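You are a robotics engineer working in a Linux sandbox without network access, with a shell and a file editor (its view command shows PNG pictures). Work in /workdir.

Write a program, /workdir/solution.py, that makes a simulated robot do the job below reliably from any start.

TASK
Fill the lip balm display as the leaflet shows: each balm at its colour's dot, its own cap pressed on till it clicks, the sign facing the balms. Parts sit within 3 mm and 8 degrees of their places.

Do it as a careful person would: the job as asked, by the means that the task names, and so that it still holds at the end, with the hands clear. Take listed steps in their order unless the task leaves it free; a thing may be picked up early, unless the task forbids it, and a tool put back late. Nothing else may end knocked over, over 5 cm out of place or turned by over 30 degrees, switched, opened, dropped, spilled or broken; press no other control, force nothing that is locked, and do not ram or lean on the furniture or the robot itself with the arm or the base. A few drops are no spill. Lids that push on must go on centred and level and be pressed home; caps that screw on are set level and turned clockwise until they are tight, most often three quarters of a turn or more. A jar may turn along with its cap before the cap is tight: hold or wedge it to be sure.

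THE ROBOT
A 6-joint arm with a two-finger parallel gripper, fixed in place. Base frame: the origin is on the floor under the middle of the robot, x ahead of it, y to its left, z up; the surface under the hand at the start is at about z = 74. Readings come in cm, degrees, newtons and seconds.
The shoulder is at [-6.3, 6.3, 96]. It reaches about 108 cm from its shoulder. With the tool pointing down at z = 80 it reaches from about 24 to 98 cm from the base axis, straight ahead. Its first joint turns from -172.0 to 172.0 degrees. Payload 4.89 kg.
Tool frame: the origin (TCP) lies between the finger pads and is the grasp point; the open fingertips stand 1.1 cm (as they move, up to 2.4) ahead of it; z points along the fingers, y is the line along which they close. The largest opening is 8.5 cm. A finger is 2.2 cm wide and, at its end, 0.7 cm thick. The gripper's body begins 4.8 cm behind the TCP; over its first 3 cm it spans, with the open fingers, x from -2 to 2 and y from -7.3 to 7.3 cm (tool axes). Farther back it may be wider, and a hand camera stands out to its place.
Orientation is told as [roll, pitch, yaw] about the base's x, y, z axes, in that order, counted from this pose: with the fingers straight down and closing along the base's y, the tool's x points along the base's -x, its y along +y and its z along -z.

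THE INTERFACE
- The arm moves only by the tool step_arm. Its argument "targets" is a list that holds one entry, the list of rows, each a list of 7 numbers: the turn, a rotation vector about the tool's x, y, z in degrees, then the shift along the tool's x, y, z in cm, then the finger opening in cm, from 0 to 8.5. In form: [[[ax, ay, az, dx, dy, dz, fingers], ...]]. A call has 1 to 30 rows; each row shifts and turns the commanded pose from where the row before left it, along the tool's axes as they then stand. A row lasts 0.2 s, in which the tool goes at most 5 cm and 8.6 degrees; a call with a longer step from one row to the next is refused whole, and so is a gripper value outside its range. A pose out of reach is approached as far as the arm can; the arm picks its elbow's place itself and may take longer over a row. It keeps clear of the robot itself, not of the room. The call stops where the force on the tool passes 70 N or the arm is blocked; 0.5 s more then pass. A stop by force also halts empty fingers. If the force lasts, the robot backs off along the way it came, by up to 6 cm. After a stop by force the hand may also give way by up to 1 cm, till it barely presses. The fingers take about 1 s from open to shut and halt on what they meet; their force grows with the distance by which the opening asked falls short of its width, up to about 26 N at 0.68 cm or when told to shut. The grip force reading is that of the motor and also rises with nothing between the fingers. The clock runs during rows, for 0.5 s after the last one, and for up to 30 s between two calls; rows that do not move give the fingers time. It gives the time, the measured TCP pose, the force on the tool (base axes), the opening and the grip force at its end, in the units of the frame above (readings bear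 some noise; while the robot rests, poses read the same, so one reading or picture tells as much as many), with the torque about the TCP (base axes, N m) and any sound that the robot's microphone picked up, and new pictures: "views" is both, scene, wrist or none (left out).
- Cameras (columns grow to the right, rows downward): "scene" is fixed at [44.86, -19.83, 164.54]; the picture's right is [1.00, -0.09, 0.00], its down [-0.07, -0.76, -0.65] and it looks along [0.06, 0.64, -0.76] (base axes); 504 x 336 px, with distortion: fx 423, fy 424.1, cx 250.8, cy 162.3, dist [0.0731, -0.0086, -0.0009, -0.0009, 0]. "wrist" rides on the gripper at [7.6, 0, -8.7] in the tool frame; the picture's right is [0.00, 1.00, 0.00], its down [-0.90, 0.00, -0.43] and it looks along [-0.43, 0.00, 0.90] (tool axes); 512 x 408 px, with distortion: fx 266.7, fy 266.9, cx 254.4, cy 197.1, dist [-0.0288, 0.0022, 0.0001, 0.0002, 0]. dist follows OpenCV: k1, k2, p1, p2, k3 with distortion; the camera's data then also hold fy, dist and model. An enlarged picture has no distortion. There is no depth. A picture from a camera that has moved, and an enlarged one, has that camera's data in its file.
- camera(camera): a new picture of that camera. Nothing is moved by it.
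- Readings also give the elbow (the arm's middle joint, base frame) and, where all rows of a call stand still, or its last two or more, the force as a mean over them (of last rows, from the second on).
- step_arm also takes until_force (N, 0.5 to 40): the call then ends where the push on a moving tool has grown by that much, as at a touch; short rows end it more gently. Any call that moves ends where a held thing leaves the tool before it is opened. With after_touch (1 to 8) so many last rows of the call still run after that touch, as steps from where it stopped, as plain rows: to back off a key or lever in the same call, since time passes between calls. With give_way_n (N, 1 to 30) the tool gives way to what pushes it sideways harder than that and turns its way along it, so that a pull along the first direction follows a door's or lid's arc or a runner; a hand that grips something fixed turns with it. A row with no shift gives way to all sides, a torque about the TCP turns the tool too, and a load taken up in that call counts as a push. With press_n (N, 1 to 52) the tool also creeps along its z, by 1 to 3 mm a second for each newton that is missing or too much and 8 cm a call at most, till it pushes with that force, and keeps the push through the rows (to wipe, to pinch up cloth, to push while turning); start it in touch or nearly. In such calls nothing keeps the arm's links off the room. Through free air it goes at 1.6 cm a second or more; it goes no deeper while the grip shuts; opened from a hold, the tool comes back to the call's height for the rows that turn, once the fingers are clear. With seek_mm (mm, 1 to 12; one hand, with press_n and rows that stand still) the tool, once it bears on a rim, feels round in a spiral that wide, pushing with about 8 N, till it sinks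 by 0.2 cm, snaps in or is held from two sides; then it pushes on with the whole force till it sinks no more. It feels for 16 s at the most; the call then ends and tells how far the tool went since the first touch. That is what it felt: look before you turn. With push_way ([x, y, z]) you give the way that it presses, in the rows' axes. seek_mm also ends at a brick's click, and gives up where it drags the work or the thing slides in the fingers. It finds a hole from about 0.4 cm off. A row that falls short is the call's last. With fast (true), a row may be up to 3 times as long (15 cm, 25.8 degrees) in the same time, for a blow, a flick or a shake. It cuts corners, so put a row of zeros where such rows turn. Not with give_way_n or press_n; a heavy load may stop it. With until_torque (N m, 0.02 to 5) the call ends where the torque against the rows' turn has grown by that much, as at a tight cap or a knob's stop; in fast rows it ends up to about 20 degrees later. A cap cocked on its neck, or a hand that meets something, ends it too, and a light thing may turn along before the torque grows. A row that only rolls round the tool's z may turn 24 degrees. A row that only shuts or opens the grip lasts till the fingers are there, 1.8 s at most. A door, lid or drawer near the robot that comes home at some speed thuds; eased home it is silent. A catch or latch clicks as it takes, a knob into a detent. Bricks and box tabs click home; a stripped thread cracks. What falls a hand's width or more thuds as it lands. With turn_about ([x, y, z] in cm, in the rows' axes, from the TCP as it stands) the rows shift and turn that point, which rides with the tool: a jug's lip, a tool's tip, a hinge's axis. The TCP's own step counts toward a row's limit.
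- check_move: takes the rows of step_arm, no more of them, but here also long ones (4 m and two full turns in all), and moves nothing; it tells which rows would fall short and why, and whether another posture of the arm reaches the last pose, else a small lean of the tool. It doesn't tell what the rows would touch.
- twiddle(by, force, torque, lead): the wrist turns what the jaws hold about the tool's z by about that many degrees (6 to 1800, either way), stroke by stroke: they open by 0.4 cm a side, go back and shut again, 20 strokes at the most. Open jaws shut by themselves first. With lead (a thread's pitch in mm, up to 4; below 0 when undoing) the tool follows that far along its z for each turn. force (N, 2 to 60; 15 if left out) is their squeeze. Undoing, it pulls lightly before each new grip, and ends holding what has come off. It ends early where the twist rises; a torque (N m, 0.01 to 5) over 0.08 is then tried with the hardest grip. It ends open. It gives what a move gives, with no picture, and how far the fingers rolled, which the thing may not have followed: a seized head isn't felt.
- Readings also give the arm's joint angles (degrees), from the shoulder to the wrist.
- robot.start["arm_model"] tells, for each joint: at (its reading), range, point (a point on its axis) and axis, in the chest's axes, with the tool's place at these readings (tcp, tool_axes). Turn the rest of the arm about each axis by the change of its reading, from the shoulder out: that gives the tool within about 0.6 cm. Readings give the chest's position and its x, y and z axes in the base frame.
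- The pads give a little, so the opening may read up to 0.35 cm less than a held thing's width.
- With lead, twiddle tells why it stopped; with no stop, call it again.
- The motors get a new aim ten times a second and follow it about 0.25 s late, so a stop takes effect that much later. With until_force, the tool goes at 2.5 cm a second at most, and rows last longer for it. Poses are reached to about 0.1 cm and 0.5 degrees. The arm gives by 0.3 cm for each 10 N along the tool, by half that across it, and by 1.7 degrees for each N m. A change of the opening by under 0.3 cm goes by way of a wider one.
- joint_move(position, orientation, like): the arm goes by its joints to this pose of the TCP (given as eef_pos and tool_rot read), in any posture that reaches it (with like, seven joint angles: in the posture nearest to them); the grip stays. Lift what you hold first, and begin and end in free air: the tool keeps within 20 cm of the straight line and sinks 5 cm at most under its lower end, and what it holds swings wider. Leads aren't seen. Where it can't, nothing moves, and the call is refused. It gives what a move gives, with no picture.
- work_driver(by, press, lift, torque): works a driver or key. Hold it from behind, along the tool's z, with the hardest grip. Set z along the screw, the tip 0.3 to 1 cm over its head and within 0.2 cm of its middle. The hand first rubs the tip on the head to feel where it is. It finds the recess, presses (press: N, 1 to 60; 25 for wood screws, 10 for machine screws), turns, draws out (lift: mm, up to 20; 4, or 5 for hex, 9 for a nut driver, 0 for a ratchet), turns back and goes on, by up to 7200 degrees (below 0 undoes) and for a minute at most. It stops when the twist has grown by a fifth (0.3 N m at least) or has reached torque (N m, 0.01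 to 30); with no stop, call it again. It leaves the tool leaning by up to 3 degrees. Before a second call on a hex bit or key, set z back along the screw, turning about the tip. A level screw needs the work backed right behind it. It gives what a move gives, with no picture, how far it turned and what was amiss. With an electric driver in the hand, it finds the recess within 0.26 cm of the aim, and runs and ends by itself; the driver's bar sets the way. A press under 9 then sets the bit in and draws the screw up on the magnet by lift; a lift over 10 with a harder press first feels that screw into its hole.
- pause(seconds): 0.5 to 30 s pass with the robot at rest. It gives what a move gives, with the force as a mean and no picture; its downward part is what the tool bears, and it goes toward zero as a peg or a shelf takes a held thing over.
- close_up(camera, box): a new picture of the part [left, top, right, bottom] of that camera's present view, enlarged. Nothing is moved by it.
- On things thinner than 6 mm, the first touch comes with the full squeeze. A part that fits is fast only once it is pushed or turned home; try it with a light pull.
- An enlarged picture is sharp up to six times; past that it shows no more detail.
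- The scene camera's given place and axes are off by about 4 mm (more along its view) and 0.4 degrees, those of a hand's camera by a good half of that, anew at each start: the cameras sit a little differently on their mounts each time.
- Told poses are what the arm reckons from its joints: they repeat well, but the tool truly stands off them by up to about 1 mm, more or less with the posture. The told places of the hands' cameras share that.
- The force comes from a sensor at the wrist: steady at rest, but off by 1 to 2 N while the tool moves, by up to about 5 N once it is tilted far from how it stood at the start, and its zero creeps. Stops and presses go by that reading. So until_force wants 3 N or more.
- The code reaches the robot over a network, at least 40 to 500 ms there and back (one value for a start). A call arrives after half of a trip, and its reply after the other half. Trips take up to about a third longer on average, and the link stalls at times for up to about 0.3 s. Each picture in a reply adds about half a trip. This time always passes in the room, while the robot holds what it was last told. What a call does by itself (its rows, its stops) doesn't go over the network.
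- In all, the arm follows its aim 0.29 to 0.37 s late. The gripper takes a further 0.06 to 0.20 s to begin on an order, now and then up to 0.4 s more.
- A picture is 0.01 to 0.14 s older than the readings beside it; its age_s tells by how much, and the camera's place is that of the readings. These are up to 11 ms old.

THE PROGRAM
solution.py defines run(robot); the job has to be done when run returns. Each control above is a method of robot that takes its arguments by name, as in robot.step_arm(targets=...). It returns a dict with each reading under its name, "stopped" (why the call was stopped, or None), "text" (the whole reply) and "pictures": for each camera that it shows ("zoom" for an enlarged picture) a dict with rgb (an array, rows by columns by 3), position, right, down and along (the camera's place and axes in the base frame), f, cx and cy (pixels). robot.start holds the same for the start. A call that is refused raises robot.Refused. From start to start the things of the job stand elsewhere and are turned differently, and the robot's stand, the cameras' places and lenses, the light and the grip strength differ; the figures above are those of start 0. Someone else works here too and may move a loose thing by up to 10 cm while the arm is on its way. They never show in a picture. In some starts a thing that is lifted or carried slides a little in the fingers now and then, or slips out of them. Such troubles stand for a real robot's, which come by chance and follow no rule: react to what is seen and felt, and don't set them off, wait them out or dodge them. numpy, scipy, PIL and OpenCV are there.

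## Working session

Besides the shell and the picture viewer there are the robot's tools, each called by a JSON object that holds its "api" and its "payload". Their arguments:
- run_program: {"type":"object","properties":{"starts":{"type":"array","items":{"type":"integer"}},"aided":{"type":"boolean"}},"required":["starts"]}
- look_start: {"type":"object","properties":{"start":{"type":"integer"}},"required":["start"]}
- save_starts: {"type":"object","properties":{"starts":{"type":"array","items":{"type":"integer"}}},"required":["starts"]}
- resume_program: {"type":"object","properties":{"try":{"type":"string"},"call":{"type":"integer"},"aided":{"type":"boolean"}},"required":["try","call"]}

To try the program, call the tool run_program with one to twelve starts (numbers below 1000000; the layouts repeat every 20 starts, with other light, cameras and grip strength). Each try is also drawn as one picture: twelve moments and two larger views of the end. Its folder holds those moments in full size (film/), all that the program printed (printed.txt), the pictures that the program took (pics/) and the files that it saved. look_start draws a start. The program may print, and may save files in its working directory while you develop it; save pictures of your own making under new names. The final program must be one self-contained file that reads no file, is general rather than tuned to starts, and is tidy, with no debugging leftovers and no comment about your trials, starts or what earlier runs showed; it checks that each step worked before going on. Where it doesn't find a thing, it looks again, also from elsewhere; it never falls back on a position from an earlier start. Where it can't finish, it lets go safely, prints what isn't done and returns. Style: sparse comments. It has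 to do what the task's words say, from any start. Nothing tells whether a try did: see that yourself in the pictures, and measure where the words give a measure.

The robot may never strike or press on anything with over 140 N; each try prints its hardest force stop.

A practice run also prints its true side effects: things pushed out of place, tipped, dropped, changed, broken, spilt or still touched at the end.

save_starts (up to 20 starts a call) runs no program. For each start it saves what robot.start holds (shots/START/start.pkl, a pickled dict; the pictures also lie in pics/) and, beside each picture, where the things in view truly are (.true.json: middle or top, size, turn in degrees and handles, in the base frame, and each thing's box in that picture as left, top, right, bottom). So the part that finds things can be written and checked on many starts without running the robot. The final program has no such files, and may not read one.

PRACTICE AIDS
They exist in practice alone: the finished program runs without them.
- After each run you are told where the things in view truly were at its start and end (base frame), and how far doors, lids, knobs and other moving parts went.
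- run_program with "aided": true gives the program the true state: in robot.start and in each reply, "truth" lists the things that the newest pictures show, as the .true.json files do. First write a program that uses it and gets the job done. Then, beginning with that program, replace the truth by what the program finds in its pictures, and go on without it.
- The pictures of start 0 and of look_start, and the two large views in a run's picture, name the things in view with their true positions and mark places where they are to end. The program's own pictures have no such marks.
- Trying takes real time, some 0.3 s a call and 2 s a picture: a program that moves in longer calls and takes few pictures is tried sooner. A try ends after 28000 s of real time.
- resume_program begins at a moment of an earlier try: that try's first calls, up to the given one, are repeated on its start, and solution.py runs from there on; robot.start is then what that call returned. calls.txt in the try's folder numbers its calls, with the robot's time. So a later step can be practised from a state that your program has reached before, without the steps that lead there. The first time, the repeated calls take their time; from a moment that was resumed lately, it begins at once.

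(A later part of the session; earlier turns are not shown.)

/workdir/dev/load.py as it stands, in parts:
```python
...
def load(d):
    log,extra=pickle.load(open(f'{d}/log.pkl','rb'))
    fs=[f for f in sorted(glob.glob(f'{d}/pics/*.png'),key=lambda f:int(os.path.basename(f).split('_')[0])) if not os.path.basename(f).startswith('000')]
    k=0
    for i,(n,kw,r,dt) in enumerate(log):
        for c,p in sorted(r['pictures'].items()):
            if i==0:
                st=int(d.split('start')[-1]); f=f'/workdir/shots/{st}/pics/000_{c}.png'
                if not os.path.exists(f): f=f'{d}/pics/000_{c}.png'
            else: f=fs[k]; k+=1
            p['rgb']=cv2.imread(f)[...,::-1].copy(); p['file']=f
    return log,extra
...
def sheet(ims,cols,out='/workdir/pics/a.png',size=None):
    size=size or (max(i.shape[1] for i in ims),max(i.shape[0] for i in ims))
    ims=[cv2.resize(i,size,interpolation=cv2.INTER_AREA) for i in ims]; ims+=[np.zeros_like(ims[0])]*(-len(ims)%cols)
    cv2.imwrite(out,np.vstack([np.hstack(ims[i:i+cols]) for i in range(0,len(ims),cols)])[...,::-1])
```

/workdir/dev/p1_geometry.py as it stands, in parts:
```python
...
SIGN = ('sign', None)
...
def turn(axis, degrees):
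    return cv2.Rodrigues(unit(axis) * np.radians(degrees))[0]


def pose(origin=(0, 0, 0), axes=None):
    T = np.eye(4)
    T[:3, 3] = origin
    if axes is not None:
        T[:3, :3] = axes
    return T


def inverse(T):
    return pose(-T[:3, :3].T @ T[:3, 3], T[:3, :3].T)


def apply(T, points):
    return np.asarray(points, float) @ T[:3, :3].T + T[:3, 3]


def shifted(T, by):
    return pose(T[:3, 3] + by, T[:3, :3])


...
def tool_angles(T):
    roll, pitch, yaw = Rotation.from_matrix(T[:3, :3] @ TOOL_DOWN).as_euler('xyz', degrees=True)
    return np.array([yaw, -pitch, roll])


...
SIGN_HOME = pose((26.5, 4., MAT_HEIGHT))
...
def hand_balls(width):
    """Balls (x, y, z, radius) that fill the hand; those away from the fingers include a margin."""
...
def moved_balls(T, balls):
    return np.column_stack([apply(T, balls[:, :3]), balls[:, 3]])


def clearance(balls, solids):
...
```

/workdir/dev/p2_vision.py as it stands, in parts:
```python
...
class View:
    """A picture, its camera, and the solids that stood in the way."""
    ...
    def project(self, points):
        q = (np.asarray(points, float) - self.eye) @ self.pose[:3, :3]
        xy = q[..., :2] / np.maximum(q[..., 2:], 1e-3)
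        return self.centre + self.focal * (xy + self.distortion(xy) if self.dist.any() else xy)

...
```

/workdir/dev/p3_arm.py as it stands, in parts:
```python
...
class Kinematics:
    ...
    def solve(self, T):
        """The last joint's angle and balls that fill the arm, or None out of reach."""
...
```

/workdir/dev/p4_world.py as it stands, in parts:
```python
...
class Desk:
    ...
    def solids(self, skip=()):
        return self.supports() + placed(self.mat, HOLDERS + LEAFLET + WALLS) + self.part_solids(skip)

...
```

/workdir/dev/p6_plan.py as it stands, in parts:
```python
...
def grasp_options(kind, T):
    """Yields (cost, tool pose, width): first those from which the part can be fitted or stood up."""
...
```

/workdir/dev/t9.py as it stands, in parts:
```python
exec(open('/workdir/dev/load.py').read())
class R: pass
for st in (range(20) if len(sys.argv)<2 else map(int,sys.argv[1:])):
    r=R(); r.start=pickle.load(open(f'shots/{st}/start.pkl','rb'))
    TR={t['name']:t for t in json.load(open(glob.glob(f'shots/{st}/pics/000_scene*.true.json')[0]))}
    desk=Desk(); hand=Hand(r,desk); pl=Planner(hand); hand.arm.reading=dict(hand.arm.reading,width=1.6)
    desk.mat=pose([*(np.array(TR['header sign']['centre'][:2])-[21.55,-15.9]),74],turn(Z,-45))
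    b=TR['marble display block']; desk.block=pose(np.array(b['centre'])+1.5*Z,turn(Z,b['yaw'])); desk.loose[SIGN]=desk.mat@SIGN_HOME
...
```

```bash
cd /workdir && sed -i "s/\.true.json')\[0\]))}/.true.json')[0]))['things']}/" dev/t9.py && python3 dev/t9.py
```

```text
0 rbL:t-45/u45/g1.3/o3.2 rbL:t15/u105/g1.5/o3.2 ocL:t45/u-45/g3.1/o3.3 ocL:NOPLACE!! ocL:t-35/u55/g1.0/o3.3 gc:t-0/u0/g0.5/o3.3 pc:t7/u7/g1.5/o3.3  s:t20/u20/g2.6/o2.0 2.0s
1  s:t20/u20/g2.6/o2.0 1.3s
2 rb:t7/u7/g0.5/o3.2 bb:t7/u7/g1.8/o3.2 gcL:t-0/u90/g1.2/o3.3 gcL:t-0/u-90/g1.4/o3.3 pc:t7/u7/g1.1/o3.3  s:t20/u20/g2.6/o2.0 1.9s
3 gbL:t-45/u45/g0.8/o3.2 gbL:t45/u-45/g3.9/o3.2 bb:t7/u7/g1.2/o3.2 rc:t22/u22/g0.7/o3.3 ocL:NOPLACE!! ocL:t-30/u60/g1.5/o3.3 ocL:t45/u-45/g3.6/o3.3 yc:t-0/u0/g0.7/o3.3 bcL:t-0/u90/g0.6/o3.3 bcL:t40/u-50/g0.7/o3.3  s:t20/u20/g2.6/o2.0 2.9s
4 yb:t7/u7/g1.2/o3.2  s:t20/u20/g2.6/o2.0 1.5s
5 yb:t-0/u0/g0.7/o3.2 rcL:NOPLACE!! rcL:t-35/u55/g0.8/o3.3 rcL:t35/u-55/g0.7/o3.3 ocL:t45/u-45/g0.9/o3.3 ocL:NOPLACE!! ocL:t-35/u55/g0.5/o2.5  s:NOPLACE!!  s:t20/u20/g2.6/o2.0 1.9s
6 obL:t-35/u55/g1.4/o3.2 obL:t-45/u45/g4.9/o3.2 yb:t7/u7/g1.0/o3.2 bb:t-0/u0/g0.8/o3.2  s:t20/u20/g2.6/o2.0 1.7s
7 ycL:t45/u-45/g1.5/o3.3 ycL:NOPLACE!! ycL:t-35/u55/g1.4/o3.3  s:t20/u20/g2.6/o2.0 1.4s
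8 pbL:t45/u-45/g6.8/o3.2 pbL:t-45/u45/g1.8/o3.2  s:t20/u20/g2.6/o2.0 1.2s
9 rbL:t-0/u-90/g1.6/o3.2 rbL:t-45/u45/g3.0/o3.2 rcL:t45/u-45/g4.9/o3.3 rcL:NOPLACE!! rcL:t-35/u55/g1.2/o3.3  s:t20/u20/g2.6/o2.0 1.8s
10 bb:t7/u7/g1.4/o3.2 rc:t7/u7/g1.7/o3.3  s:t20/u20/g2.6/o2.0 1.7s
11 rbL:t-0/u90/g5.0/o3.2 rbL:t-45/u45/g1.6/o3.2 gbL:t-0/u90/g0.9/o3.2 gbL:t30/u-60/g0.4/o3.2 rc:t7/u7/g1.4/o3.3 ycL:t45/u-45/g2.3/o3.3 ycL:NOPLACE!! ycL:t-35/u55/g0.9/o3.3 gc:t7/u7/g1.4/o3.3  s:t20/u20/g2.6/o2.0 2.0s
12 rb:t7/u7/g1.1/o3.2 gc:t7/u7/g1.5/o3.3 pc:t7/u7/g1.6/o3.3  s:t20/u20/g2.6/o2.0 1.1s
13 bb:t7/u7/g0.9/o3.2  s:t20/u20/g2.6/o2.0 0.8s
14 obL:t45/u-45/g3.1/o3.2 obL:t-0/u90/g0.9/o3.2  s:t20/u20/g2.6/o2.0 0.9s
15 bb:t7/u7/g1.4/o3.2 gc:t14/u14/g1.6/o3.3  s:t20/u20/g2.6/o2.0 1.3s
16 gbL:t35/u-55/g6.9/o3.2 gbL:t-40/u50/g1.1/o3.2 bb:t7/u7/g0.8/o3.2 gcL:NOPLACE!! gcL:t-35/u55/g1.0/o3.3 gcL:t45/u-45/g2.2/o3.3  s:t20/u20/g2.6/o2.0 1.6s
17 obL:t-45/u45/g1.7/o3.2 obL:t-35/u55/g5.3/o3.2 pbL:t45/u-45/g6.9/o3.2 pbL:t-45/u45/g1.5/o3.2 pcL:t45/u-45/g9.0/o3.3 pcL:NOPLACE!! pcL:t-35/u55/g1.3/o3.3  s:t20/u20/g2.6/o2.0 1.8s
18 gbL:t45/u-45/g0.9/o3.2 gbL:t-45/u45/g0.9/o3.2 pbL:t-45/u45/g0.9/o3.2 pbL:t45/u-45/g6.9/o3.2 gc:t22/u22/g1.8/o3.3 pcL:NOPLACE!! pcL:t-35/u55/g1.0/o3.3 pcL:t45/u-45/g9.0/o3.3  s:t20/u20/g2.6/o2.0 1.9s
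19 yb:t7/u7/g1.4/o3.2 rc:t7/u7/g1.5/o3.3  s:t20/u20/g2.6/o2.0 0.7s
```

```bash
cd /workdir && cat >> dev/t9.py <<'EOF'
    if len(sys.argv)>1:
        T=desk.mat@SIGN_HOME; S=desk.solids([SIGN]); k=hand.arm.kinematics; print(k.hand,k.wrist_step,k.upper,k.fore)
        for c,G,w in list(grasp_options('sign',T))[:14]:
          for rise in (0,5):
            P=shifted(G,rise*Z); sv=k.solve(P)
            if sv is None: print(tool_angles(G).round(),rise,'unreach'); continue
            g=[(round(min(clearance(moved_balls(P,hand_balls(2.)),[s]),clearance(sv[1],[s])),1),i) for i,s in enumerate(S)]
            print(tool_angles(G).round(),rise,sorted(g)[:2],apply(inverse(desk.mat),sv[1][:3,:3]).round(0).tolist())
EOF
python3 dev/t9.py 4 | head -20; python3 - <<'EOF'
import cv2,numpy as np
ims=[cv2.imread(f'/workdir/shots/{s}/pics/000_scene.png') for s in (1,4,5,9,12,15)]
cv2.imwrite('/workdir/pics/a.png',np.vstack([np.hstack(ims[:3]),np.hstack(ims[3:])]))
EOF
```

```text
4 yb:t7/u7/g1.2/o3.2  s:t20/u20/g2.6/o2.0 2.3s
24.210004097985113 10.008979619937923 42.50078137078463 39.196867221116314
[-45.  -0.   0.] 0 [(np.float64(3.2), 7), (np.float64(4.2), 11)] [[26.0, 4.0, 35.0], [21.0, -4.0, 35.0], [26.0, -8.0, 35.0]]
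[-45.  -0.   0.] 5 [(np.float64(-0.8), 11), (np.float64(4.3), 7)] [[26.0, 4.0, 40.0], [21.0, -4.0, 40.0], [26.0, -8.0, 40.0]]
[-45.  10.   0.] 0 [(np.float64(2.7), 7), (np.float64(4.6), 11)] [[22.0, 4.0, 34.0], [16.0, -4.0, 33.0], [22.0, -8.0, 33.0]]
[-45.  10.   0.] 5 [(np.float64(-0.4), 11), (np.float64(3.9), 7)] [[22.0, 4.0, 39.0], [16.0, -4.0, 38.0], [22.0, -8.0, 38.0]]
[-45. -10.   0.] 0 [(np.float64(3.5), 11), (np.float64(4.1), 7)] [[31.0, 4.0, 34.0], [25.0, -4.0, 36.0], [30.0, -8.0, 36.0]]
[-45. -10.   0.] 5 [(np.float64(-1.5), 11), (np.float64(5.0), 7)] [[31.0, 4.0, 39.0], [25.0, -4.0, 41.0], [30.0, -8.0, 41.0]]
[-45.  20.  -0.] 0 [(np.float64(2.6), 7), (np.float64(5.8), 11)] [[17.0, 4.0, 33.0], [13.0, -5.0, 31.0], [18.0, -8.0, 31.0]]
[-45.  20.  -0.] 5 [(np.float64(0.8), 11), (np.float64(3.8), 7)] [[17.0, 4.0, 38.0], [13.0, -5.0, 36.0], [18.0, -8.0, 36.0]]
[-45. -20.   0.] 0 [(np.float64(3.4), 11), (np.float64(4.9), 7)] [[36.0, 4.0, 33.0], [29.0, -3.0, 36.0], [34.0, -7.0, 36.0]]
[-45. -20.   0.] 5 [(np.float64(-1.6), 11), (np.float64(5.9), 7)] [[36.0, 4.0, 38.0], [29.0, -3.0, 41.0], [34.0, -7.0, 41.0]]
[-45.  30.   0.] 0 [(np.float64(2.4), 7), (np.float64(5.5), 35)] [[13.0, 4.0, 31.0], [9.0, -5.0, 29.0], [15.0, -8.0, 29.0]]
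[-45.  30.   0.] 5 [(np.float64(2.8), 11), (np.float64(3.6), 7)] [[13.0, 4.0, 36.0], [9.0, -5.0, 34.0], [15.0, -8.0, 34.0]]
[-45. -30.   0.] 0 [(np.float64(4.0), 11), (np.float64(5.5), 7)] [[40.0, 4.0, 31.0], [33.0, -3.0, 35.0], [38.0, -7.0, 35.0]]
[-45. -30.   0.] 5 [(np.float64(-1.0), 11), (np.float64(6.4), 7)] [[40.0, 4.0, 36.0], [33.0, -3.0, 40.0], [38.0, -7.0, 40.0]]
[135.  -0.   0.] 0 [(np.float64(3.2), 7), (np.float64(4.2), 11)] [[26.0, 4.0, 35.0], [21.0, -4.0, 35.0], [26.0, -8.0, 35.0]]
[135.  -0.   0.] 5 [(np.float64(-0.8), 11), (np.float64(4.3), 7)] [[26.0, 4.0, 40.0], [21.0, -4.0, 40.0], [26.0, -8.0, 40.0]]
[135.  10.   0.] 0 [(np.float64(3.5), 11), (np.float64(4.1), 7)] [[31.0, 4.0, 34.0], [25.0, -4.0, 36.0], [30.0, -8.0, 36.0]]
[135.  10.   0.] 5 [(np.float64(-1.5), 11), (np.float64(5.0), 7)] [[31.0, 4.0, 39.0], [25.0, -4.0, 41.0], [30.0, -8.0, 41.0]]
```

View /workdir/pics/a.png

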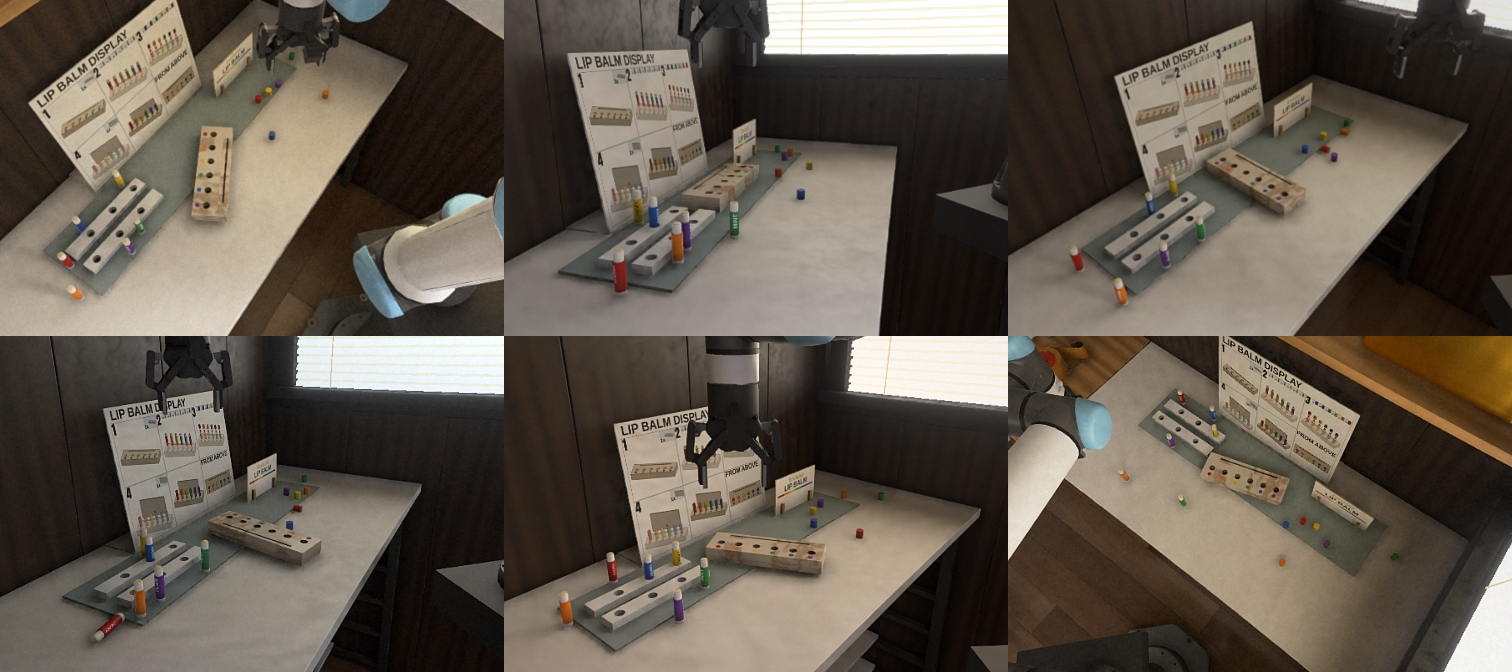

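```bash
cd /workdir && cat > dev/t8.py <<'EOF'
exec(open('/workdir/dev/load.py').read())
ims=[]
for st in range(20):
    S=pickle.load(open(f'shots/{st}/start.pkl','rb')); v=View(S['pictures']['scene'])
    TR={t['name']:t for t in json.load(open(glob.glob(f'shots/{st}/pics/000_scene*.true.json')[0]))['things']}
    M=pose([*(np.array(TR['header sign']['centre'][:2])-[21.55,-15.9]),74],turn(Z,-45))
    im=v.rgb.copy()
    for (y,z),col in (((-3,46),(255,0,0)),((-3,56),(0,255,0)),((19,46),(0,255,255)),((19,56),(255,0,255))):
        for q in v.project(apply(M,[(x,y,z) for x in range(-60,60,4)])):
            if abs(q).max()<2000: cv2.circle(im,(int(q[0]),int(q[1])),2,col,-1)
    cv2.putText(im,'%d %s'%(st,apply(inverse(M),v.eye).round()),(5,325),0,.7,(255,255,0),2); ims.append(im)
sheet(ims,5,size=(400,267))
EOF
python3 dev/t8.py
```

```text
(no output)
```

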